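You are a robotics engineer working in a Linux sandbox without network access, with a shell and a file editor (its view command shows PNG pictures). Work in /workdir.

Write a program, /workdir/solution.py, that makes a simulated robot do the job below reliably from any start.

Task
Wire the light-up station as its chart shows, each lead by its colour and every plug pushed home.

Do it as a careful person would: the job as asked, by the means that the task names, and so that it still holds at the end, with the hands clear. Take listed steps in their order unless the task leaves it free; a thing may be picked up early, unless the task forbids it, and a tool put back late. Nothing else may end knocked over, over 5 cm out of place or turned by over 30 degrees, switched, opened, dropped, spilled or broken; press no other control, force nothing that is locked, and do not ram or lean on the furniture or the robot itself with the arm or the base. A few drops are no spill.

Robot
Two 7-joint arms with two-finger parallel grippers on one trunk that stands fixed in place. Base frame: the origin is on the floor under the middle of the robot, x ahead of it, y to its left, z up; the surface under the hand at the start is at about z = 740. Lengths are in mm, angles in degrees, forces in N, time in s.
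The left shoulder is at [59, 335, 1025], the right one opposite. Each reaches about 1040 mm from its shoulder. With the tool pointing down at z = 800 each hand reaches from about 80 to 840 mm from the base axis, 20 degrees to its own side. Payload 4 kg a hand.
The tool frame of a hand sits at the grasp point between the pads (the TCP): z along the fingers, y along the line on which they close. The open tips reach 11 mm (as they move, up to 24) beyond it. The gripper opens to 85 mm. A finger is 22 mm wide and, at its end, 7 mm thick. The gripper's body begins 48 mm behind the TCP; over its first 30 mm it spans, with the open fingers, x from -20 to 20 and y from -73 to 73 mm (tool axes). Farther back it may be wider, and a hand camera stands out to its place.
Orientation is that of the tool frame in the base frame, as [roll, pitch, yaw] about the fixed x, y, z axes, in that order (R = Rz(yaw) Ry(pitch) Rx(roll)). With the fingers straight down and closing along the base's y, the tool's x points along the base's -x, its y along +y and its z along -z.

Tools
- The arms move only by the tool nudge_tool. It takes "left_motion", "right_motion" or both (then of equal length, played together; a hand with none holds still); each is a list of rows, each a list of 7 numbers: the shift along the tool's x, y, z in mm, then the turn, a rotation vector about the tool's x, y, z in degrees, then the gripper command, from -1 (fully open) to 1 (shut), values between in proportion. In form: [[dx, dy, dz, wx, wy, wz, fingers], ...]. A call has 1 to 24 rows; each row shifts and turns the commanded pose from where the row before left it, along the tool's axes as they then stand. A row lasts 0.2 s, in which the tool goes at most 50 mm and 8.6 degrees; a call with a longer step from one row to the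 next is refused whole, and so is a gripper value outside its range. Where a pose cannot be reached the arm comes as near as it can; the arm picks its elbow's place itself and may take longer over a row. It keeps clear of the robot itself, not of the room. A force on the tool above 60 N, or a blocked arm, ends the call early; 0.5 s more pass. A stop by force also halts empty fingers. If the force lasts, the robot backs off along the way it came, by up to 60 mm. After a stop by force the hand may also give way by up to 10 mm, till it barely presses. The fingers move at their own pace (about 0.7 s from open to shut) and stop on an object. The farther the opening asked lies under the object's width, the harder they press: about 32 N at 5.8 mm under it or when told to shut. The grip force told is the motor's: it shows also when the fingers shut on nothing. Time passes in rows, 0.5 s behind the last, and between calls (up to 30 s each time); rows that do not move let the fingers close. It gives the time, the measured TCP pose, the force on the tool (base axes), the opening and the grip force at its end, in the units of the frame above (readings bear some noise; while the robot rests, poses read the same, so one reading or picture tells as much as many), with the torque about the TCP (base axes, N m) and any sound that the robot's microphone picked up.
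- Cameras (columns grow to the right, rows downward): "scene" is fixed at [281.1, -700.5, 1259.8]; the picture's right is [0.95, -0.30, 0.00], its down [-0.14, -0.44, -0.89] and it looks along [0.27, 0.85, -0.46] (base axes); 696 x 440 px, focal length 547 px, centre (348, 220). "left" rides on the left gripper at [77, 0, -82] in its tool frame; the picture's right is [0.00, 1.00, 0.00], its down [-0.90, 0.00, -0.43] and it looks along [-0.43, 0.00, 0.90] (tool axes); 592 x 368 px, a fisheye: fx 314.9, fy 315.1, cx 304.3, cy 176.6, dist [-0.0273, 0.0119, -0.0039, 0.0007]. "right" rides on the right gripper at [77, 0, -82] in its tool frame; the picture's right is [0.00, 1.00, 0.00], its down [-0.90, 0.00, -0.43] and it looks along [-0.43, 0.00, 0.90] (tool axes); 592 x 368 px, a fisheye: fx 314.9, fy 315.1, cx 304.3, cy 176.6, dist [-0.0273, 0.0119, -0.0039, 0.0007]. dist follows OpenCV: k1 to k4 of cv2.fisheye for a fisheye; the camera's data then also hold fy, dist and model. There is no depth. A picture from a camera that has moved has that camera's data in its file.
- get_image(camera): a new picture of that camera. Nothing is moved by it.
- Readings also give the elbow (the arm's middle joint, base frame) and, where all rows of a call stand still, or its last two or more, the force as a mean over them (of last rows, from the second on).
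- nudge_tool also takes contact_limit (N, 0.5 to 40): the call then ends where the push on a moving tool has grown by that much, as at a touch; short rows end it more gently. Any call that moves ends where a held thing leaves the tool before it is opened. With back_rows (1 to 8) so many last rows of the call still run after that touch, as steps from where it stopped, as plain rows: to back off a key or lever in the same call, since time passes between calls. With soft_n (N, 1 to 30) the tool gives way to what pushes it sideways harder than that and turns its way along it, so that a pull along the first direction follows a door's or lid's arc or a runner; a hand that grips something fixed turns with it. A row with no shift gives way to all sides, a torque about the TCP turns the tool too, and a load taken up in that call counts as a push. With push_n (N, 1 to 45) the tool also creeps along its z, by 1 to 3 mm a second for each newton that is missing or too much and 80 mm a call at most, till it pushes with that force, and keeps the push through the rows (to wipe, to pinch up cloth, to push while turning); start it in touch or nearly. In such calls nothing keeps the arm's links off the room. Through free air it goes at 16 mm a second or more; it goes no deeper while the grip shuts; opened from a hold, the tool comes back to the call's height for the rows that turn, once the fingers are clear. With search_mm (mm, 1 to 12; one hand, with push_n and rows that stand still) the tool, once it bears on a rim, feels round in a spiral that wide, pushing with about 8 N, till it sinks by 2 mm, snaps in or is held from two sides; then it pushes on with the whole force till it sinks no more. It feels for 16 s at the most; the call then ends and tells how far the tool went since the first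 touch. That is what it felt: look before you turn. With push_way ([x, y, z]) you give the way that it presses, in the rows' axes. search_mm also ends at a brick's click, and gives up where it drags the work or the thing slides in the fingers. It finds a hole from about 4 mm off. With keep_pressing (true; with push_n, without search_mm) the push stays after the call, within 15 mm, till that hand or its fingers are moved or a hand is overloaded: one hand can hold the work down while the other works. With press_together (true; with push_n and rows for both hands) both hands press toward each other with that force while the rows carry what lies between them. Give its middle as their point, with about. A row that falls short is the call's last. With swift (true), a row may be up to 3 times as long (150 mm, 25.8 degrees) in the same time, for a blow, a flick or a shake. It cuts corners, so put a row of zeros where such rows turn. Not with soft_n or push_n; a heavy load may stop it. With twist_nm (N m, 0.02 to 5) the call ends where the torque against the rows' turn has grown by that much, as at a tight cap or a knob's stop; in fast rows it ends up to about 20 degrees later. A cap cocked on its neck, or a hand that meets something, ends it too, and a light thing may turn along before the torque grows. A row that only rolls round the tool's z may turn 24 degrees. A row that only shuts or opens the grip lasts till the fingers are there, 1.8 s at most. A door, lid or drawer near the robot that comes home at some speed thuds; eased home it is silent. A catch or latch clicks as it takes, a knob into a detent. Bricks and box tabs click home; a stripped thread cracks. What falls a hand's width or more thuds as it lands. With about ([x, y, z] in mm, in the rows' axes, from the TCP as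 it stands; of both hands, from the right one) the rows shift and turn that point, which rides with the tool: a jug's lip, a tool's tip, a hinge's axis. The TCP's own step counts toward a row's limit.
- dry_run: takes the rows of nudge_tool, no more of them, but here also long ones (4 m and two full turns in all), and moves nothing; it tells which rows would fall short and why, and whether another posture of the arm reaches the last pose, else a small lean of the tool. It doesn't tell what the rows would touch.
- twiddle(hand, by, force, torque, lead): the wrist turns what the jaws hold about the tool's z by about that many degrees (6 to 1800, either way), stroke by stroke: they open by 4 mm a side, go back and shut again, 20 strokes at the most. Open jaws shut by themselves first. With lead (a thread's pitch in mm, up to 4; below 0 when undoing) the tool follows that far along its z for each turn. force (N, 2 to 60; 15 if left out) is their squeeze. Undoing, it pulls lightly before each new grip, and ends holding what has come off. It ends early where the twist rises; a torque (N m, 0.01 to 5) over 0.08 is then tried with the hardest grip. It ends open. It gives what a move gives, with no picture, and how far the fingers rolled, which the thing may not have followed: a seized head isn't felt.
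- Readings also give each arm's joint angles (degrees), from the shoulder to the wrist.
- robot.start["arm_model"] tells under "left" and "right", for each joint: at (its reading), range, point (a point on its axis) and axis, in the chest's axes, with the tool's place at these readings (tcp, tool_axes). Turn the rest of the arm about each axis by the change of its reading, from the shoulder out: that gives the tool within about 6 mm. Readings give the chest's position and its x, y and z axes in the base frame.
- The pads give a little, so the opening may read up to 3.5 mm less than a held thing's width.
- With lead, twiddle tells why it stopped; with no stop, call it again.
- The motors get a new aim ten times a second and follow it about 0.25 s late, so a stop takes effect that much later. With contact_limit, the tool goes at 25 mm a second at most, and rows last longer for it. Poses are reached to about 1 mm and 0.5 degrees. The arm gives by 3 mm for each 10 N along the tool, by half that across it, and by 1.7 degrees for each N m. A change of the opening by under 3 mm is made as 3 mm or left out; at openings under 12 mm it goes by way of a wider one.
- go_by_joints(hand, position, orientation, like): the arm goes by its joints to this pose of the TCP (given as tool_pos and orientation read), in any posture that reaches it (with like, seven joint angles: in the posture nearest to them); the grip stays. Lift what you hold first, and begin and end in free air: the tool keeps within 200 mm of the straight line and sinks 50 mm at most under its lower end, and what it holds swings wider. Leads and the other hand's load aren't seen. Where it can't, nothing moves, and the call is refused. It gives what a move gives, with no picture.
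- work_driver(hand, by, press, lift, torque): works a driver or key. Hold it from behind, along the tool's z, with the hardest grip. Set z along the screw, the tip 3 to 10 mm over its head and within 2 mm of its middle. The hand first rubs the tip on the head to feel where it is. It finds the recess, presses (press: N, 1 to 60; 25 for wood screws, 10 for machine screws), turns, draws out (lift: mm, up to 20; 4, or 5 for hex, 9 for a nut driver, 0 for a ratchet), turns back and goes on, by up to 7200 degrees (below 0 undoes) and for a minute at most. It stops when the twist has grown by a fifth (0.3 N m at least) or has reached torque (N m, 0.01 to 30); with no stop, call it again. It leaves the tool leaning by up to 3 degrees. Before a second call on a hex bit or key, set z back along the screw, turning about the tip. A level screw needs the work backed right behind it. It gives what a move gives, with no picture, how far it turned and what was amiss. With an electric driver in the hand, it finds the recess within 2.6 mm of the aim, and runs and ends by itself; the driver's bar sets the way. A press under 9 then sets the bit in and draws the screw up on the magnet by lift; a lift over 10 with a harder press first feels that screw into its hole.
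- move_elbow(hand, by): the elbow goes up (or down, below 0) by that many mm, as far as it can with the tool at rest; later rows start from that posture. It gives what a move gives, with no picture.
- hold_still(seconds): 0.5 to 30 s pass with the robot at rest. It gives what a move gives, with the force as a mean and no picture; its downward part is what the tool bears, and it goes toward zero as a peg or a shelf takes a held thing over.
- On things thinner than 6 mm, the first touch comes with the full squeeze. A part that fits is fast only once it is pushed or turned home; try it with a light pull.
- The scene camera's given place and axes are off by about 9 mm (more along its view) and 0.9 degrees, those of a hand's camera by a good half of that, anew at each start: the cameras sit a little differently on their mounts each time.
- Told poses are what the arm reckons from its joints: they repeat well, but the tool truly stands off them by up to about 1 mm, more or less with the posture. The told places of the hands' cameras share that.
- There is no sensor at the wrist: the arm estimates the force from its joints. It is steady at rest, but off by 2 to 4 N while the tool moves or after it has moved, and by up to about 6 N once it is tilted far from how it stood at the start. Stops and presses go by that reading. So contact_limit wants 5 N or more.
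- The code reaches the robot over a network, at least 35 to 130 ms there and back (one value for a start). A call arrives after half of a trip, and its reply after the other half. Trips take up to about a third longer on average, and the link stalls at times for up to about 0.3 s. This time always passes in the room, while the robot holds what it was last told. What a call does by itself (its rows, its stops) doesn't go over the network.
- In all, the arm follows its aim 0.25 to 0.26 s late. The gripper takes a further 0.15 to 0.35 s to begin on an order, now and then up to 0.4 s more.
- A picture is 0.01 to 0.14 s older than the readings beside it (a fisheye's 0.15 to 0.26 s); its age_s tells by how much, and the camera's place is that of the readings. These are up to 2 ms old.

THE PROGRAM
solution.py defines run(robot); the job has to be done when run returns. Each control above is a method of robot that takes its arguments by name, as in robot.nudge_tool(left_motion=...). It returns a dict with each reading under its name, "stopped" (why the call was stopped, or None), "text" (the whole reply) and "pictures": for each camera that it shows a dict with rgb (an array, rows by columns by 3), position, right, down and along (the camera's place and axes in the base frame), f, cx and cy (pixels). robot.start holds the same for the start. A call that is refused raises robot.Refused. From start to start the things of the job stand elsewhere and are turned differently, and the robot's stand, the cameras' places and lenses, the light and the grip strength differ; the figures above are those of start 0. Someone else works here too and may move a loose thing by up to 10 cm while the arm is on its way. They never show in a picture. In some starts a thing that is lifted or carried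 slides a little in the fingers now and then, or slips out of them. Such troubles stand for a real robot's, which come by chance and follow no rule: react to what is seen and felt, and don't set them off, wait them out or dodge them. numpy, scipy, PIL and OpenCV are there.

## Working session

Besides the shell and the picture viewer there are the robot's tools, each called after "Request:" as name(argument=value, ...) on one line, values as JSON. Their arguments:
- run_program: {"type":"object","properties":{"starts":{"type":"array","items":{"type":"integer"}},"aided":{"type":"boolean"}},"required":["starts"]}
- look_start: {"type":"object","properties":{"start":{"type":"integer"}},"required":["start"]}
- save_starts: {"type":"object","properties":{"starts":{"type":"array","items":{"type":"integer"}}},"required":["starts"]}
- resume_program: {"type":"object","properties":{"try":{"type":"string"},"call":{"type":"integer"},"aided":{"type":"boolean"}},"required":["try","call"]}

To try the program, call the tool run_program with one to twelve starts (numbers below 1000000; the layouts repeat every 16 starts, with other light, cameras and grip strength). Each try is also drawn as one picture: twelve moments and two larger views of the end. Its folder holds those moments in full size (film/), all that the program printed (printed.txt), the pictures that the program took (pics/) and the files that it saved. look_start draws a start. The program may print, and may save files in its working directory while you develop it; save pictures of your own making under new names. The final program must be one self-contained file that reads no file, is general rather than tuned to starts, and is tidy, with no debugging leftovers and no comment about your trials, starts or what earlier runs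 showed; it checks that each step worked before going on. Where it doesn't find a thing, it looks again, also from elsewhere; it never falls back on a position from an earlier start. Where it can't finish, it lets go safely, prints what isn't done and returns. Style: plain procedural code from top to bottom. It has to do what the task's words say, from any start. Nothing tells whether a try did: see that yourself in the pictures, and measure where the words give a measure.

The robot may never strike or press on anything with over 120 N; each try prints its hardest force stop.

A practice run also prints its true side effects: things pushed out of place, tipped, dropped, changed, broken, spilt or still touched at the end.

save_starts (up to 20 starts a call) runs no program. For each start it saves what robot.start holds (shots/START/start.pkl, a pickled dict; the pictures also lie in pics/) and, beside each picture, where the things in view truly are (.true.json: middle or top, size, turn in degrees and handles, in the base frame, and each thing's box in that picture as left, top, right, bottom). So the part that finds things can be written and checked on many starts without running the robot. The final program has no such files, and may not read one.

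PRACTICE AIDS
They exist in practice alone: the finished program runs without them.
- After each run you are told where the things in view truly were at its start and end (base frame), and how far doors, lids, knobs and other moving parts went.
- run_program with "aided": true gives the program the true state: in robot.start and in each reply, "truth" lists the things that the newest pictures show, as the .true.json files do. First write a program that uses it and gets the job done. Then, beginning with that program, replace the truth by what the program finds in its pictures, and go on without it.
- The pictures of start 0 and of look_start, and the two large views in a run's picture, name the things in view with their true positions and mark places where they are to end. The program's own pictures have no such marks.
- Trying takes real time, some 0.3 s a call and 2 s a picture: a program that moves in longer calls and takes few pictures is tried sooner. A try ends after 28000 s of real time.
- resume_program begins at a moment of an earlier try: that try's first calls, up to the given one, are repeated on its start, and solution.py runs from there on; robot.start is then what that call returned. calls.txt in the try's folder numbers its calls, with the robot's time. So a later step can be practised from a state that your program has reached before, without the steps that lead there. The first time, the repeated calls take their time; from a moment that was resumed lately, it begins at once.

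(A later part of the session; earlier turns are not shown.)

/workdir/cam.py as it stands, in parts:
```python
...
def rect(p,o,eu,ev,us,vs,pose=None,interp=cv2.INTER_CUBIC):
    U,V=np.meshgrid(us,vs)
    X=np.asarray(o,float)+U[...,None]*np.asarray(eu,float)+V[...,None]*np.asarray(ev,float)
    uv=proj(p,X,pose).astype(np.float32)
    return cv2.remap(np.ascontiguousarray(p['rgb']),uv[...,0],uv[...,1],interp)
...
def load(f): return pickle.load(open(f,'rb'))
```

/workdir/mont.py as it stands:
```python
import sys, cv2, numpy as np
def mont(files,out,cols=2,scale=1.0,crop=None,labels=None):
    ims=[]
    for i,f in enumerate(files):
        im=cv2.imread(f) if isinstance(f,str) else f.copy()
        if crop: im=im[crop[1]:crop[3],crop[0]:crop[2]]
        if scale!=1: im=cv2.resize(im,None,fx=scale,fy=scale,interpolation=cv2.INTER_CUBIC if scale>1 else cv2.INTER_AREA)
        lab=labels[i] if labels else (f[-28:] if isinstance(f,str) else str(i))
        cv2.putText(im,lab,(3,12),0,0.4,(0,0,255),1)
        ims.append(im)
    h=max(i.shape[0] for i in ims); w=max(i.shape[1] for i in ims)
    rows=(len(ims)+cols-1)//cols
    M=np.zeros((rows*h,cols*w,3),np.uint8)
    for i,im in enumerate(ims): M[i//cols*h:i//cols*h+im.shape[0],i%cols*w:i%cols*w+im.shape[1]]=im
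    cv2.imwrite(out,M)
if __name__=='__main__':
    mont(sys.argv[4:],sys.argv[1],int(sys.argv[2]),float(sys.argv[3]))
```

```bash
cd /workdir; cat > colstat.py <<'E'
from cam import *
import json,glob
import matplotlib; matplotlib.use('Agg')
E
python3 colstat.py; cat > colstat.py <<'E'
from cam import *
import json,glob
np.set_printoptions(precision=2,suppress=True,linewidth=200)
out={}
for s in range(36):
    d=load(f'shots/{s}/start.pkl')
    T0=json.load(open(f'shots/{s}/pics/000_left.true.json'))['things']
    for h in ('left','right'):
        p=d['pictures'][h]; im=p['rgb'].astype(float)
        T=json.load(open(f'shots/{s}/pics/000_{h}.true.json'))['things']
        c=np.mean([t['centre'] for t in T if 'lead' in t['name']],0)
        m=rect(p,[c[0],c[1],740],[1,0,0],[0,1,0],np.arange(-100,100,2),np.arange(-200,200,2)).reshape(-1,3)
        m=m[m.sum(1)>0]; mat=np.median(m,0)
        out.setdefault('mat',[]).append(mat)
        for t in T:
            if 'plug' in t['name'] and 'box' in t:
                b=t['box']
                if b[2]-b[0]<28 or b[0]<5 or b[2]>587 or b[1]<3: continue
                x,y=(b[0]+b[2])//2,(b[1]+b[3])//2
                v=np.median(im[y-1:y+2,x-3:x+4].reshape(-1,3),0)
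                out.setdefault(t['name'],[]).append(np.r_[v,np.log((v+4)/(mat+4))])
M=np.array(out.pop('mat')); print('mat',np.percentile(M,[0,10,50,90,100],axis=0)); L=np.log(M+4); print(np.percentile(np.c_[L[:,0]-L[:,1],L[:,2]-L[:,1]],[0,10,50,90,100],axis=0).T)
for k,v in out.items():
    v=np.array(v); f=np.c_[v[:,:3],v[:,3]-v[:,4],v[:,5]-v[:,4],v[:,4]]
    print(k,len(v)); print(np.percentile(f,[0,5,50,95,100],axis=0).T)
E
python3 colstat.py
```

```text
mat [[ 59.  109.  103. ]
 [ 69.  126.1 117.1]
 [ 77.  140.  130. ]
 [ 87.9 157.  148.7]
 [106.  189.  174. ]]
[[-0.63 -0.6  -0.57 -0.54 -0.45]
 [-0.14 -0.08 -0.06 -0.03 -0.01]]
red plug 69
[[138.   150.4  180.   220.4  237.  ]
 [ 51.    54.    64.    83.    93.  ]
 [ 46.    48.4   59.    78.6   92.  ]
 [  1.2    1.48   1.54   1.59   1.64]
 [ -0.06  -0.04  -0.03   0.     0.04]
 [ -0.92  -0.9   -0.72  -0.58  -0.39]]
blue plug 72
[[ 46.    47.    59.    74.    77.  ]
 [ 73.    81.1   97.5  119.45 121.  ]
 [132.   143.3  171.5  210.9  220.  ]
 [  0.03   0.05   0.09   0.15   0.16]
 [  0.59   0.6    0.62   0.64   0.65]
 [ -0.56  -0.54  -0.33  -0.24  -0.21]]
black plug 70
[[46.   47.   60.   77.1  96.  ]
 [46.   50.   61.   79.1  99.  ]
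 [45.   50.   61.5  78.65 98.  ]
 [ 0.47  0.51  0.53  0.56  0.56]
 [ 0.04  0.05  0.07  0.09  0.1 ]
 [-1.02 -0.95 -0.78 -0.6  -0.52]]
yellow plug 74
[[156.   167.   214.   248.7  255.  ]
 [135.   143.65 184.   213.35 250.  ]
 [ 45.    48.65  66.5   91.7  105.  ]
 [  0.59   0.69   0.73   0.76   0.76]
 [ -1.19  -1.03  -0.91  -0.77  -0.68]
 [  0.03   0.08   0.27   0.37   0.4 ]]
green plug 71
[[ 42.    55.    77.   106.   118.  ]
 [102.   123.5  159.   188.5  214.  ]
 [ 60.    74.    98.   126.5  143.  ]
 [ -0.32  -0.23  -0.1    0.02   0.04]
 [ -0.51  -0.47  -0.39  -0.32  -0.31]
 [ -0.2   -0.1    0.12   0.23   0.26]]Traceback (most recent call last):
  File "/workdir/colstat.py", line 3, in <module>
    import matplotlib; matplotlib.use('Agg')
    ^^^^^^^^^^^^^^^^^
ModuleNotFoundError: No module named 'matplotlib'
```

```bash
cd /workdir; cat > col.py <<'E'
from cam import *
HUES={'red':(1.5,-0.03),'black':(0.52,0.06),'blue':(0.08,0.62),'yellow':(0.73,-0.9),'green':(-0.1,-0.39)}
def chroma(rgb):
    L=np.log(cv2.GaussianBlur(rgb.astype(np.float32),(0,0),0.7)+4)
    f=np.dstack([L[...,0]-L[...,1],L[...,2]-L[...,1],L[...,1]])
    m=np.array([-0.57,-0.06])
    for r in (0.2,0.12,0.08):
        k=(np.hypot(f[...,0]-m[0],f[...,1]-m[1])<r)&(f[...,2]>4.2)
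        m=np.median(f[k],0)
    return f-m.astype(np.float32),m
E
python3 - <<'E'
from col import *
from mont import mont
ims=[]
for f in ['004_start0/0a','004_start0/3a','004_start0/5a','004_start0/6f','004_start0/2c','003_start8/right1','003_start12/left1','003_start10/right0']:
    p=load(f'runs/{f}.pkl')['pic']; c,m=chroma(p['rgb']); print(f,m)
    ims.append(p['rgb'][...,::-1])
    ims.append(np.clip(np.dstack([128+c[...,1]*200,128-c[...,0]*0-c[...,1]*0+c[...,2]*0,128+c[...,0]*120]),0,255).astype(np.uint8))
    H=np.zeros((368,592,3),np.uint8)
    x=np.clip(((c[...,0]+.5)*230).astype(int),0,591); y=np.clip(((c[...,1]+1.5)*150).astype(int),0,367)
    H[:]=255; H[y.ravel(),x.ravel()]=p['rgb'][...,::-1].reshape(-1,3)
    for a,b in list(HUES.values())+[(0,0)]: cv2.circle(H,(int((a+.5)*230),int((b+1.5)*150)),5,(255,0,255),1)
    ims.append(H)
mont(ims[:12],'v/a.png',3);mont(ims[12:],'v/b.png',3)
E
```

```text
004_start0/0a [-0.47609103 -0.07404613  4.97836   ]
004_start0/3a [-0.6009333  -0.04750538  4.963526  ]
004_start0/5a [-0.59403944 -0.04524851  5.0870533 ]
004_start0/6f [-0.46761942 -0.07086849  5.1864734 ]
004_start0/2c [-0.49065375 -0.07220316  5.033019  ]
003_start8/right1 [-0.6247783  -0.04892921  4.859578  ]
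003_start12/left1 [-0.6194782  -0.03580618  4.954069  ]
003_start10/right0 [-0.6085634 -0.0363822  4.8371344]
```

View /workdir/v/a.png

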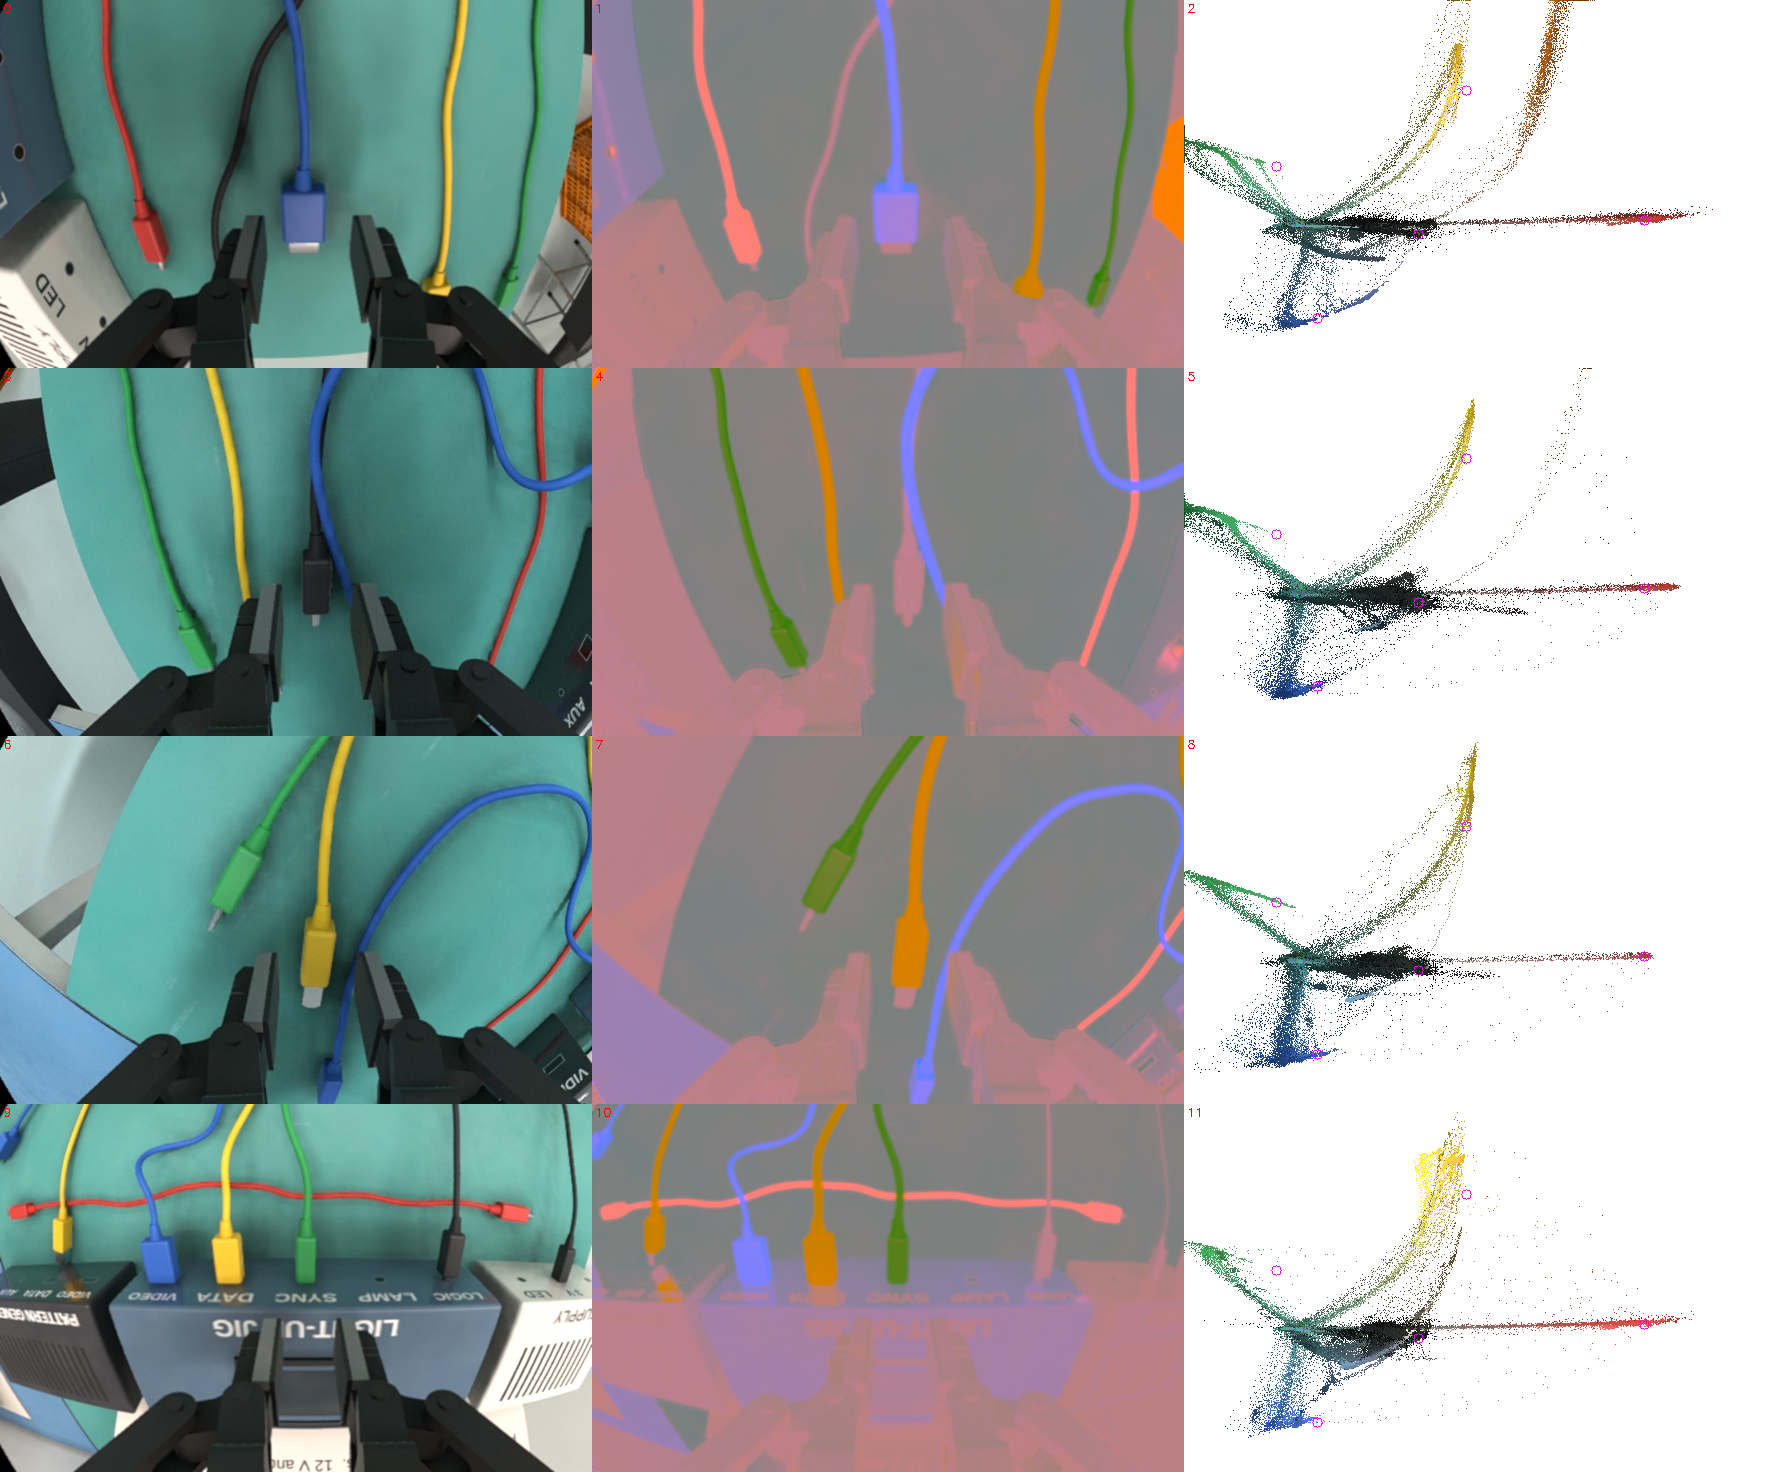

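```bash
cd /workdir && ls && cat lib0.py && cat cam.py && cat col.py && cat mont.py
```

```text
ba0.py
cam.py
col.py
colstat.py
lib0.py
mont.py
pics
runs
shots
solution.py
start0
v
import numpy as np, cv2, pickle, time
from scipy.spatial.transform import Rotation as Rot
UP=np.array([0,0,1.])
S={}
def note(r):
    S['r']=r
    return r
def pose(hand):
    r=S['r']
    return np.array(r[hand+'_tool_pos'],float), Rot.from_euler('xyz',r[hand+'_orientation'],degrees=True).as_matrix()
def axes(yaw,lean=0,flip=False):
    a,b=np.radians([yaw,lean])
    f=np.array([np.cos(a),np.sin(a),0])
    z=-UP*np.cos(b)+f*np.sin(b); x=-f*np.cos(b)-UP*np.sin(b)
    if flip: x=-x
    return np.column_stack([x,np.cross(z,x),z])
def gripcmd(mm): return float(np.clip(1-2*mm/85.,-1,1))
def rows_to(p0,R0,p1,R1,g,step=40,turn=8,n=None):
    w=Rot.from_matrix(R0.T@R1).as_rotvec()
    n=n or max(1,int(np.ceil(max(np.linalg.norm(p1-p0)/step,np.degrees(np.linalg.norm(w))/turn))))
    rows=[];R=R0
    for i in range(n):
        rows.append([*map(float,R.T@(p1-p0)/n),*map(float,np.degrees(w/n)),g])
        R=R@Rot.from_rotvec(w/n).as_matrix()
    return rows
def move(robot,hand,p,R,mm,step=40,**kw):
    p0,R0=pose(hand)
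    rows=rows_to(p0,R0,np.array(p,float),R,gripcmd(mm),step)
    for i in range(0,len(rows),24):
        t=time.time()
        r=note(robot.nudge_tool(**{hand+'_motion':rows[i:i+24]},**kw))
        if r['stopped']: print('STOP',r['stopped']); break
    q,Q=pose(hand)
    print(hand,'to',np.round(p,1),'at',q,'rot err',np.round(np.degrees(Rot.from_matrix(Q.T@R).as_rotvec()),2),r[hand+'_joint angles'],r[hand+'_wrist_force'],r[hand+'_opening'],list(r.get('pictures',{}).keys()),round(time.time()-t,2))
    return r
def snap(robot,cam,name):
    r=robot.get_image(camera=cam)
    pic=r['pictures'][cam]
    d=dict(pic=pic,r={k:v for k,v in S['r'].items() if k!='pictures'},truth=r.get('truth'))
    pickle.dump(d,open(name+'.pkl','wb'))
    cv2.imwrite(name+'.png',pic['rgb'][...,::-1])
    return r
import numpy as np, cv2, pickle
from scipy.spatial.transform import Rotation as Rot
def campose(p):
    R=np.column_stack([p['right'],p['down'],p['along']]).astype(float)
    u,_,v=np.linalg.svd(R)
    return np.array(p['position'],float),u@v
def proj(p,X,pose=None):
    t,R=pose or campose(p)
    c=(np.asarray(X,float)-t)@R
    if 'dist' in p:
        r=np.hypot(c[...,0],c[...,1])+1e-12
        th=np.arctan2(r,c[...,2]); k=p['dist']; t2=th*th
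        s=th*(1+t2*(k[0]+t2*(k[1]+t2*(k[2]+t2*k[3]))))/r
    else: s=1/c[...,2]
    return np.stack([p['cx']+p['f']*s*c[...,0],p['cy']+p.get('fy',p['f'])*s*c[...,1]],-1)
def ray(p,uv,pose=None):
    t,R=pose or campose(p)
    uv=np.asarray(uv,float)
    x=(uv[...,0]-p['cx'])/p['f'];y=(uv[...,1]-p['cy'])/p.get('fy',p['f'])
    if 'dist' in p:
        d=np.hypot(x,y)+1e-12; th=d.copy();k=p['dist']
        for _ in range(8):
            t2=th*th; th=d/(1+t2*(k[0]+t2*(k[1]+t2*(k[2]+t2*k[3]))))
        c=np.stack([x/d*np.sin(th),y/d*np.sin(th),np.cos(th)],-1)
    else:
        c=np.stack([x,y,np.ones_like(x)],-1); c/=np.linalg.norm(c,axis=-1,keepdims=True)
    return t,c@R.T
def rect(p,o,eu,ev,us,vs,pose=None,interp=cv2.INTER_CUBIC):
    U,V=np.meshgrid(us,vs)
    X=np.asarray(o,float)+U[...,None]*np.asarray(eu,float)+V[...,None]*np.asarray(ev,float)
    uv=proj(p,X,pose).astype(np.float32)
    return cv2.remap(np.ascontiguousarray(p['rgb']),uv[...,0],uv[...,1],interp)
def tri(obs):
    A=np.zeros((3,3));b=np.zeros(3)
    for t,d in obs:
        M=np.eye(3)-np.outer(d,d);A+=M;b+=M@t
    return np.linalg.solve(A,b)
def load(f): return pickle.load(open(f,'rb'))
from cam import *
HUES={'red':(1.5,-0.03),'black':(0.52,0.06),'blue':(0.08,0.62),'yellow':(0.73,-0.9),'green':(-0.1,-0.39)}
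def chroma(rgb):
    L=np.log(cv2.GaussianBlur(rgb.astype(np.float32),(0,0),0.7)+4)
    f=np.dstack([L[...,0]-L[...,1],L[...,2]-L[...,1],L[...,1]])
    m=np.array([-0.57,-0.06])
    for r in (0.2,0.12,0.08):
        k=(np.hypot(f[...,0]-m[0],f[...,1]-m[1])<r)&(f[...,2]>4.2)
        m=np.median(f[k],0)
    return f-m.astype(np.float32),m
import sys, cv2, numpy as np
def mont(files,out,cols=2,scale=1.0,crop=None,labels=None):
    ims=[]
    for i,f in enumerate(files):
        im=cv2.imread(f) if isinstance(f,str) else f.copy()
        if crop: im=im[crop[1]:crop[3],crop[0]:crop[2]]
        if scale!=1: im=cv2.resize(im,None,fx=scale,fy=scale,interpolation=cv2.INTER_CUBIC if scale>1 else cv2.INTER_AREA)
        lab=labels[i] if labels else (f[-28:] if isinstance(f,str) else str(i))
        cv2.putText(im,lab,(3,12),0,0.4,(0,0,255),1)
        ims.append(im)
    h=max(i.shape[0] for i in ims); w=max(i.shape[1] for i in ims)
    rows=(len(ims)+cols-1)//cols
    M=np.zeros((rows*h,cols*w,3),np.uint8)
    for i,im in enumerate(ims): M[i//cols*h:i//cols*h+im.shape[0],i%cols*w:i%cols*w+im.shape[1]]=im
    cv2.imwrite(out,M)
if __name__=='__main__':
    mont(sys.argv[4:],sys.argv[1],int(sys.argv[2]),float(sys.argv[3]))
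```

```bash
cd /workdir && cat ba0.py && cat solution.py | tail -90 && ls runs runs/003_start0 runs/004_start0 shots/0 shots/0/pics
```

```text
from cam import *
from scipy.optimize import least_squares
import sys,glob
np.set_printoptions(precision=2,suppress=True,linewidth=200)
SOCK=[('s',5.8,0,257),('s',5.8,0,216),('s',5.8,0,175),('j',5.8,0,113),('j',5.8,0,69),('j',3.8,0,25),('j',12.3,9,-19),('j',14.3,5.3,-63),('g',14.3,5.3,-128),('g',12.3,9,-170),('g',3.8,0,-212),('g',3.8,0,-254)]
RES=0.25
def templ(box,w,h,blur=0.4):
    a=np.arange(-int((w/2+3)/RES),int((w/2+3)/RES)+1)*RES; b=np.arange(-int(((h or w)/2+3)/RES),int(((h or w)/2+3)/RES)+1)*RES
    U,V=np.meshgrid(a,b)
    d=np.maximum(abs(U)-w/2,abs(V)-h/2) if h else np.hypot(U,V)-w/2
    hole=np.clip(.5-d/RES,0,1); rim=np.clip(.5-(d-.7)/RES,0,1)-hole
    k={'s':(-1,0),'j':(-1,.8),'g':(-.25,1)}[box]
    return cv2.GaussianBlur((k[0]*hole+k[1]*rim).astype(np.float32),(0,0),blur/RES)
def peak(m):
    _,v,_,(x,y)=cv2.minMaxLoc(m)
    if not(0<x<m.shape[1]-1 and 0<y<m.shape[0]-1): return 0,x,y
    f=lambda a,b,c:0.5*(a-c)/(a-2*b+c-1e-12)
    return v,x+f(*m[y,x-1:x+2]),y+f(*m[y-1:y+2,x])
def find(p,pose,X,s,rng):
    T=templ(*s[:3]); n=int(rng/RES)
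    us=(np.arange(T.shape[1]+2*n)-(T.shape[1]+2*n-1)/2)*RES; vs=(np.arange(T.shape[0]+2*n)-(T.shape[0]+2*n-1)/2)*RES
    uv=proj(p,X,pose)
    if not(15<uv[0]<577 and 15<uv[1]<350): return None
    im=rect(p,X,[0,-1,0],[0,0,-1],us,vs,pose).astype(np.float32)
    g=im[...,1:].mean(-1)
    v,x,y=peak(cv2.matchTemplate(g,T,cv2.TM_CCOEFF_NORMED))
    P=X+np.array([0,-(x-n)*RES,-(y-n)*RES])
    return v,proj(p,P,pose)
def toolpose(d,h):
    r=d['r']; return np.array(r[h+'_tool_pos']),Rot.from_euler('xyz',r[h+'_orientation'],degrees=True).as_matrix()
CAM0=np.array([77,0,-82.]); CR0=np.array([[0,1,0],[-.903,0,-.4297],[-.4297,0,.903]]).T
def getpose(d,h,m,mode):
    if mode=='cam': t,R=campose(d['pic'])
    else:
        a,A=toolpose(d,h); t=a+A@CAM0; R=A@CR0
    return t+R@m[:3],R@Rot.from_rotvec(np.radians(m[3:])).as_matrix()
OFF={0:(0,0),1:(0,0),2:(0,100),5:(0,0),8:(0,0),10:(50,-50),12:(0,0),14:(0,-50),15:(0,-100)}
def solve(st,mode,verbose=False):
    D={h:[load(f'runs/003_start{st}/{h}{k}.pkl') for k in range(1,9)] for h in('left','right')}
    X=np.array([[655+OFF[st][0],s[3]+OFF[st][1],776] for s in SOCK],float); M={h:np.zeros(6) for h in D}
    for rng in (12,4,2):
        obs=[]
        for h in D:
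            for k,d in enumerate(D[h]):
                ps=getpose(d,h,M[h],mode)
                for i,s in enumerate(SOCK):
                    dd=X[i]-ps[0]
                    if dd[0]/np.linalg.norm(dd)<0.55: continue
                    o=find(d['pic'],ps,X[i],s,rng)
                    if o and o[0]>0.7: obs.append((h,k,i,o[1],o[0]))
        def res(v,split=False):
            XX=v[:36].reshape(12,3); MM={'left':v[36:42],'right':v[42:48]}
            P={(h,k):getpose(d,h,MM[h],mode) for h in D for k,d in enumerate(D[h])}
            e=np.array([proj(D[h][k]['pic'],XX[i],P[h,k])-uv for h,k,i,uv,_ in obs])
            if split: return e
            return np.r_[e.ravel(),v[36:]*np.array([.05]*3+[.5]*3+[.05]*3+[.5]*3),(XX-X).ravel()*.01]
        v=least_squares(res,np.r_[X.ravel(),M['left'],M['right']],loss='soft_l1',f_scale=.5).x
        X=v[:36].reshape(12,3); M={'left':v[36:42],'right':v[42:48]}
    e=res(v,True)
    print(st,mode,len(obs),'rms',np.sqrt((e**2).mean(0)),'med',np.median(abs(e),0),M)
    print((X-[*OFF[st],0]).T)
    if verbose:
        for h in D:
            for k in range(8):
                print(h,k,[ (o[2],*np.round(ee,1).tolist()) for o,ee in zip(obs,e) if o[:2]==(h,k)])
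    return X,M
if __name__=='__main__':
  for st in OFF:
    for mode in('cam','tool'): solve(st,mode,st==0)
import numpy as np, cv2, pickle, time
from scipy.spatial.transform import Rotation as Rot
UP=np.array([0,0,1.])
S={}
def note(r):
    S['r']=r
    return r
def pose(hand):
    r=S['r']
    return np.array(r[hand+'_tool_pos'],float), Rot.from_euler('xyz',r[hand+'_orientation'],degrees=True).as_matrix()
def axes(yaw,lean=0,flip=False):
    a,b=np.radians([yaw,lean])
    f=np.array([np.cos(a),np.sin(a),0])
    z=-UP*np.cos(b)+f*np.sin(b); x=-f*np.cos(b)-UP*np.sin(b)
    if flip: x=-x
    return np.column_stack([x,np.cross(z,x),z])
def gripcmd(mm): return float(np.clip(1-2*mm/85.,-1,1))
def rows_to(p0,R0,p1,R1,g,step=40,turn=8,n=None):
    w=Rot.from_matrix(R0.T@R1).as_rotvec()
    n=n or max(1,int(np.ceil(max(np.linalg.norm(p1-p0)/step,np.degrees(np.linalg.norm(w))/turn))))
    rows=[];R=R0
    for i in range(n):
        rows.append([*map(float,R.T@(p1-p0)/n),*map(float,np.degrees(w/n)),g])
        R=R@Rot.from_rotvec(w/n).as_matrix()
    return rows
def move(robot,hand,p,R,mm,step=40,**kw):
    p0,R0=pose(hand)
    rows=rows_to(p0,R0,np.array(p,float),R,gripcmd(mm),step)
    for i in range(0,len(rows),24):
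        t=time.time()
        r=note(robot.nudge_tool(**{hand+'_motion':rows[i:i+24]},**kw))
        if r['stopped']: print('STOP',r['stopped']); break
    q,Q=pose(hand)
    print(hand,'to',np.round(p,1),'at',q,'rot err',np.round(np.degrees(Rot.from_matrix(Q.T@R).as_rotvec()),2),r[hand+'_joint angles'],r[hand+'_wrist_force'],r[hand+'_opening'],list(r.get('pictures',{}).keys()),round(time.time()-t,2))
    return r
def snap(robot,cam,name):
    r=robot.get_image(camera=cam)
    pic=r['pictures'][cam]
    d=dict(pic=pic,r={k:v for k,v in S['r'].items() if k!='pictures'},truth=r.get('truth'))
    pickle.dump(d,open(name+'.pkl','wb'))
    cv2.imwrite(name+'.png',pic['rgb'][...,::-1])
    return r
import io, contextlib
PL={'red':(12,12,10),'black':(12,12,10),'blue':(20,11,10),'yellow':(15,12,14),'green':(11,11,15)}
def brief(r,hand):
    extra=[l for l in r['text'].splitlines() if not l.startswith(('left_','right_','chest','time_s','left joints','right joints'))]
    print('  ',r['time_s'],r[hand+'_tool_pos'],r[hand+'_orientation'],'F',r[hand+'_wrist_force'],'T',r[hand+'_wrist_torque'],r[hand+'_opening'],r[hand+'_finger_force'],extra)
def mv(robot,hand,*a,**k):
    with contextlib.redirect_stdout(io.StringIO()): r=move(robot,hand,*a,**k)
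    if r['stopped']: print('STOP',r['stopped'])
    return r
def plug(robot,hand,col,sy,k):
    s=1 if hand=='left' else -1
    T=[t for t in robot.get_image(camera='scene')['truth'] if t['name']==col+' plug']
    t=max(T,key=lambda t:t['centre'][1]*s); print(t)
    w,h,L=PL[col]; yaw=t['yaw']+90; yaw=(yaw+180)%360-180
    u=np.array([np.cos(np.radians(yaw)),np.sin(np.radians(yaw)),0])
    front=np.array(t['centre'])+u*((36+L)/2-L)
    g=front-u*16; g[2]=765.5
    mv(robot,hand,g+[0,0,90],axes(yaw),w+14)
    mv(robot,hand,g+[0,0,25],axes(yaw),w+14)
    snap(robot,hand,f'{k}a')
    brief(mv(robot,hand,g,axes(yaw),w+14,contact_limit=8),hand)
    brief(note(robot.nudge_tool(**{hand+'_motion':[[0,0,0,0,0,0,1]]})),hand)
    snap(robot,hand,f'{k}b')
    z0=pose(hand)[0][2]-740-h/2
    mv(robot,hand,g+[0,0,60],axes(yaw),0)
    P=np.array([660-L-16,sy,776+z0])
    mv(robot,hand,P+[-40,0,30],axes(0),0,step=25)
    mv(robot,hand,P+[-8,0,0],axes(0),0)
    brief(mv(robot,hand,P+[-8,0,0],axes(0),0),hand)
    snap(robot,hand,f'{k}c'); snap(robot,'scene',f'{k}d')
    for i in range(14):
        r=note(robot.nudge_tool(**{hand+'_motion':[[-2 if i else -6,0,0,0,0,0,1],[0,0,0,0,0,0,1],[0,0,0,0,0,0,1]]}))
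        brief(r,hand)
        if r[hand+'_wrist_force'][0]<-38: break
    snap(robot,hand,f'{k}e')
    brief(note(robot.nudge_tool(**{hand+'_motion':[[0,0,0,0,0,0,gripcmd(w+10)]]})),hand)
    p,R=pose(hand)
    mv(robot,hand,p+[0,0,60],R,w+10)
    snap(robot,hand,f'{k}f')
    mv(robot,hand,[420,330*s,950],axes(45*s),w+10)
def run(robot):
    note(robot.start)
    for hand,s in (('left',1),('right',-1)):
        mv(robot,hand,[420,330*s,950],axes(45*s),85)
    k=0
    for hand,col,sy in [('left','blue',-66),('right','blue',-130),('left','black',217),('right','black',110),('left','yellow',-22),('right','yellow',-172),('left','green',22),('right','green',-256)]:
        plug(robot,hand,col,sy,k); k+=1
        snap(robot,'scene',f'{k}z')
runs:
002_start0
003_start0
003_start1
003_start10
003_start12
003_start14
003_start15
003_start2
003_start5
003_start8
004_start0

runs/003_start0:
calls.txt
film
film.png
left0.pkl
left0.png
left1.pkl
left1.png
left2.pkl
left2.png
left3.pkl
left3.png
left4.pkl
left4.png
left5.pkl
left5.png
left6.pkl
left6.png
left7.pkl
left7.png
left8.pkl
left8.png
log.txt
pics
printed.txt
right0.pkl
right0.png
right1.pkl
right1.png
right2.pkl
right2.png
right3.pkl
right3.png
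right4.pkl
right4.png
right5.pkl
right5.png
right6.pkl
right6.png
right7.pkl
right7.png
right8.pkl
right8.png
solution.py

runs/004_start0:
0a.pkl
0a.png
0b.pkl
0b.png
0c.pkl
0c.png
0d.pkl
0d.png
0e.pkl
0e.png
0f.pkl
0f.png
1a.pkl
1a.png
1b.pkl
1b.png
1c.pkl
1c.png
1d.pkl
1d.png
1e.pkl
1e.png
1f.pkl
1f.png
1z.pkl
1z.png
2a.pkl
2a.png
2b.pkl
2b.png
2c.pkl
2c.png
2d.pkl
2d.png
2e.pkl
2e.png
2f.pkl
2f.png
2z.pkl
2z.png
3a.pkl
3a.png
3b.pkl
3b.png
3c.pkl
3c.png
3d.pkl
3d.png
3e.pkl
3e.png
3f.pkl
3f.png
3z.pkl
3z.png
4a.pkl
4a.png
4b.pkl
4b.png
4c.pkl
4c.png
4d.pkl
4d.png
4e.pkl
4e.png
4f.pkl
4f.png
4z.pkl
4z.png
5a.pkl
5a.png
5b.pkl
5b.png
5c.pkl
5c.png
5d.pkl
5d.png
5e.pkl
5e.png
5f.pkl
5f.png
5z.pkl
5z.png
6a.pkl
6a.png
6b.pkl
6b.png
6c.pkl
6c.png
6d.pkl
6d.png
6e.pkl
6e.png
6f.pkl
6f.png
6z.pkl
6z.png
7a.pkl
7a.png
7b.pkl
7b.png
7c.pkl
7c.png
7d.pkl
7d.png
7e.pkl
7e.png
7f.pkl
7f.png
7z.pkl
7z.png
8z.pkl
8z.png
calls.txt
film
film.png
pics
printed.txt
solution.py

shots/0:
pics
start.pkl

shots/0/pics:
000_left.json
000_left.png
000_left.true.json
000_right.json
000_right.png
000_right.true.json
000_scene.json
000_scene.png
000_scene.true.json
```

View /workdir/start0/pics/000_scene.png

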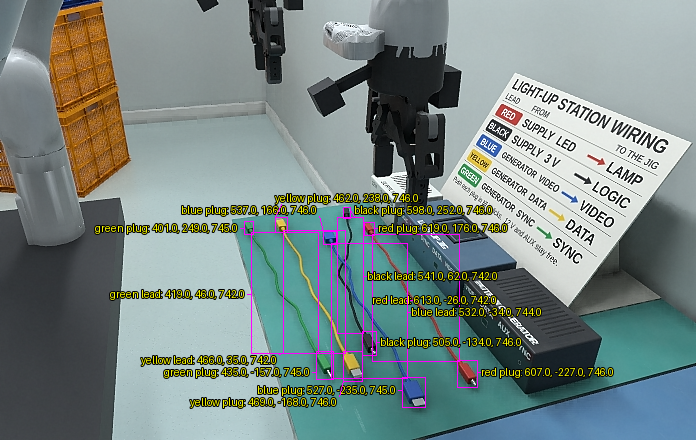

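```bash
cd /workdir && cat runs/003_start0/solution.py | tail -40 && python3 mont.py v/a.png 3 0.9 runs/003_start0/left{0,1,2,3,4,5}.png runs/003_start0/right{0,1,2}.png && python3 - <<'E'
import json
for s in range(16):
    T=json.load(open(f'shots/{s}/pics/000_scene.true.json'))
    T=T if isinstance(T,list) else T.get('truth',T.get('things'))
    print(s,' | '.join(f"{t['name'][:3]} {t['centre'][0]},{t['centre'][1]} {((t.get('yaw',0)+90+180)%360-180):.0f}" for t in T if 'plug' in t['name']))
E
```

```text
    w=Rot.from_matrix(R0.T@R1).as_rotvec()
    n=n or max(1,int(np.ceil(max(np.linalg.norm(p1-p0)/step,np.degrees(np.linalg.norm(w))/turn))))
    rows=[];R=R0
    for i in range(n):
        rows.append([*map(float,R.T@(p1-p0)/n),*map(float,np.degrees(w/n)),g])
        R=R@Rot.from_rotvec(w/n).as_matrix()
    return rows
def move(robot,hand,p,R,mm,step=40,**kw):
    p0,R0=pose(hand)
    rows=rows_to(p0,R0,np.array(p,float),R,gripcmd(mm),step)
    for i in range(0,len(rows),24):
        t=time.time()
        r=note(robot.nudge_tool(**{hand+'_motion':rows[i:i+24]},**kw))
        if r['stopped']: print('STOP',r['stopped']); break
    q,Q=pose(hand)
    print(hand,'to',np.round(p,1),'at',q,'rot err',np.round(np.degrees(Rot.from_matrix(Q.T@R).as_rotvec()),2),r[hand+'_joint angles'],r[hand+'_wrist_force'],r[hand+'_opening'],list(r.get('pictures',{}).keys()),round(time.time()-t,2))
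    return r
def snap(robot,cam,name):
    r=robot.get_image(camera=cam)
    pic=r['pictures'][cam]
    d=dict(pic=pic,r={k:v for k,v in S['r'].items() if k!='pictures'},truth=r.get('truth'))
    pickle.dump(d,open(name+'.pkl','wb'))
    cv2.imwrite(name+'.png',pic['rgb'][...,::-1])
    return r
import io, contextlib
def run(robot):
    note(robot.start)
    with contextlib.redirect_stdout(io.StringIO()) as f:
      for hand,s in (('left',1),('right',-1)):
        move(robot,hand,[420,330*s,1000],axes(30*s),85)
      for hand,s in (('left',1),('right',-1)):
        k=0
        for p,yaw,lean in [([540,130,960],0,0),([600,180,835],0,30),([600,90,835],0,30),([600,0,835],0,30),([600,-40,835],25,25),([600,200,835],-15,20),([620,120,840],35,15),([640,100,860],0,0),([570,100,810],0,30)]:
            move(robot,hand,[p[0],p[1]*s,p[2]],axes(yaw*s,lean),85)
            note(robot.hold_still(seconds=0.5))
            snap(robot,hand,f'{hand}{k}'); k+=1
        move(robot,hand,[550,200*s,900],axes(90*s),85)
        move(robot,hand,[420,330*s,1000],axes(30*s),85)
    open('log.txt','w').write(f.getvalue())
    print([l for l in f.getvalue().splitlines() if 'STOP' in l])
0 red 619.0,176.0 88 | red 607.0,-227.0 -92 | blu 537.0,166.0 86 | blu 527.0,-235.0 -94 | bla 598.0,252.0 77 | bla 505.0,-134.0 -91 | yel 462.0,238.0 91 | yel 469.0,-168.0 -89 | gre 401.0,249.0 95 | gre 435.0,-157.0 -85
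1 red 637.0,185.0 88 | red 621.0,-218.0 -92 | blu 547.0,217.0 90 | blu 547.0,-185.0 -90 | bla 515.0,199.0 90 | bla 514.0,-204.0 -90 | yel 475.0,251.0 89 | yel 469.0,-155.0 -91 | gre 422.0,165.0 87 | gre 400.0,-241.0 -93
2 red 606.0,297.0 93 | red 630.0,-105.0 -87 | blu 566.0,282.0 89 | blu 557.0,-120.0 -91 | bla 499.0,335.0 92 | bla 510.0,-67.0 -88 | yel 458.0,308.0 90 | yel 459.0,-98.0 -90 | gre 417.0,328.0 89 | gre 411.0,-79.0 -91
3 red 629.0,233.0 89 | red 625.0,-169.0 -91 | blu 562.0,199.0 94 | blu 589.0,-202.0 -86 | bla 517.0,195.0 89 | bla 512.0,-208.0 -91 | yel 474.0,193.0 90 | yel 473.0,-213.0 -90 | gre 425.0,177.0 93 | gre 444.0,-230.0 -87
4 red 551.0,258.0 98 | red 605.0,-140.0 -85 | blu 580.0,191.0 78 | blu 575.0,-209.0 -89 | bla 487.0,146.0 93 | bla 508.0,-256.0 -87 | yel 460.0,256.0 91 | yel 467.0,-150.0 -89 | gre 401.0,231.0 91 | gre 408.0,-176.0 -89
5 red 593.0,159.0 93 | red 611.0,-243.0 -87 | blu 538.0,216.0 89 | blu 528.0,-186.0 -91 | bla 482.0,160.0 91 | bla 488.0,-242.0 -89 | yel 464.0,255.0 89 | yel 455.0,-151.0 -91 | gre 408.0,233.0 89 | gre 401.0,-174.0 -91
6 red 631.0,158.0 86 | red 607.0,-244.0 -94 | blu 505.0,249.0 105 | blu 562.0,-148.0 -81 | bla 508.0,172.0 92 | bla 511.0,-230.0 -90 | yel 459.0,162.0 92 | yel 475.0,-244.0 -88 | gre 411.0,217.0 94 | gre 443.0,-188.0 -86
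7 red 595.0,233.0 94 | red 626.0,-169.0 -86 | blu 559.0,241.0 90 | blu 557.0,-161.0 -90 | bla 501.0,235.0 92 | bla 515.0,-167.0 -88 | yel 463.0,198.0 89 | yel 471.0,-206.0 -94 | gre 429.0,161.0 92 | gre 516.0,-235.0 -77
8 red 636.0,256.0 82 | red 570.0,-142.0 -101 | blu 567.0,161.0 92 | blu 584.0,-240.0 -88 | bla 475.0,242.0 94 | bla 504.0,-160.0 -86 | yel 461.0,175.0 92 | yel 476.0,-231.0 -88 | gre 413.0,167.0 92 | gre 431.0,-239.0 -88
9 red 613.0,128.0 88 | red 597.0,-274.0 -92 | blu 553.0,120.0 89 | blu 549.0,-282.0 -91 | bla 511.0,154.0 90 | bla 511.0,-249.0 -90 | yel 478.0,151.0 90 | yel 476.0,-255.0 -90 | gre 446.0,202.0 85 | gre 413.0,-204.0 -95
10 red 681.0,179.0 86 | red 655.0,-223.0 -94 | blu 607.0,106.0 88 | blu 590.0,-295.0 -92 | bla 561.0,170.0 90 | bla 562.0,-233.0 -90 | yel 517.0,141.0 90 | yel 517.0,-265.0 -90 | gre 484.0,193.0 88 | gre 470.0,-214.0 -92
11 red 595.0,257.0 90 | red 594.0,-145.0 -90 | blu 555.0,164.0 91 | blu 561.0,-238.0 -89 | bla 504.0,219.0 91 | bla 512.0,-184.0 -89 | yel 455.0,180.0 91 | yel 463.0,-225.0 -89 | gre 410.0,185.0 93 | gre 433.0,-221.0 -87
12 red 637.0,185.0 89 | red 632.0,-217.0 -91 | blu 525.0,245.0 93 | blu 547.0,-157.0 -87 | bla 628.0,253.0 87 | bla 610.0,-149.0 -92 | yel 454.0,226.0 90 | yel 456.0,-180.0 -90 | gre 486.0,158.0 91 | gre 491.0,-249.0 -89
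13 red 617.0,210.0 91 | red 622.0,-193.0 -89 | blu 549.0,165.0 90 | blu 547.0,-237.0 -90 | bla 501.0,255.0 91 | bla 507.0,-148.0 -89 | yel 466.0,192.0 91 | yel 471.0,-214.0 -89 | gre 406.0,206.0 94 | gre 432.0,-201.0 -86
14 red 612.0,206.0 96 | red 636.0,-195.0 -87 | blu 609.0,109.0 88 | blu 596.0,-293.0 -92 | bla 545.0,210.0 93 | bla 564.0,-192.0 -87 | yel 478.0,170.0 88 | yel 466.0,-236.0 -92 | gre 446.0,202.0 85 | gre 408.0,-203.0 -95
15 red 636.0,137.0 86 | red 607.0,-265.0 -94 | blu 515.0,144.0 93 | blu 540.0,-257.0 -92 | bla 595.0,145.0 75 | bla 495.0,-244.0 -100 | yel 460.0,71.0 91 | yel 468.0,-335.0 -89 | gre 430.0,65.0 90 | gre 427.0,-342.0 -90
```

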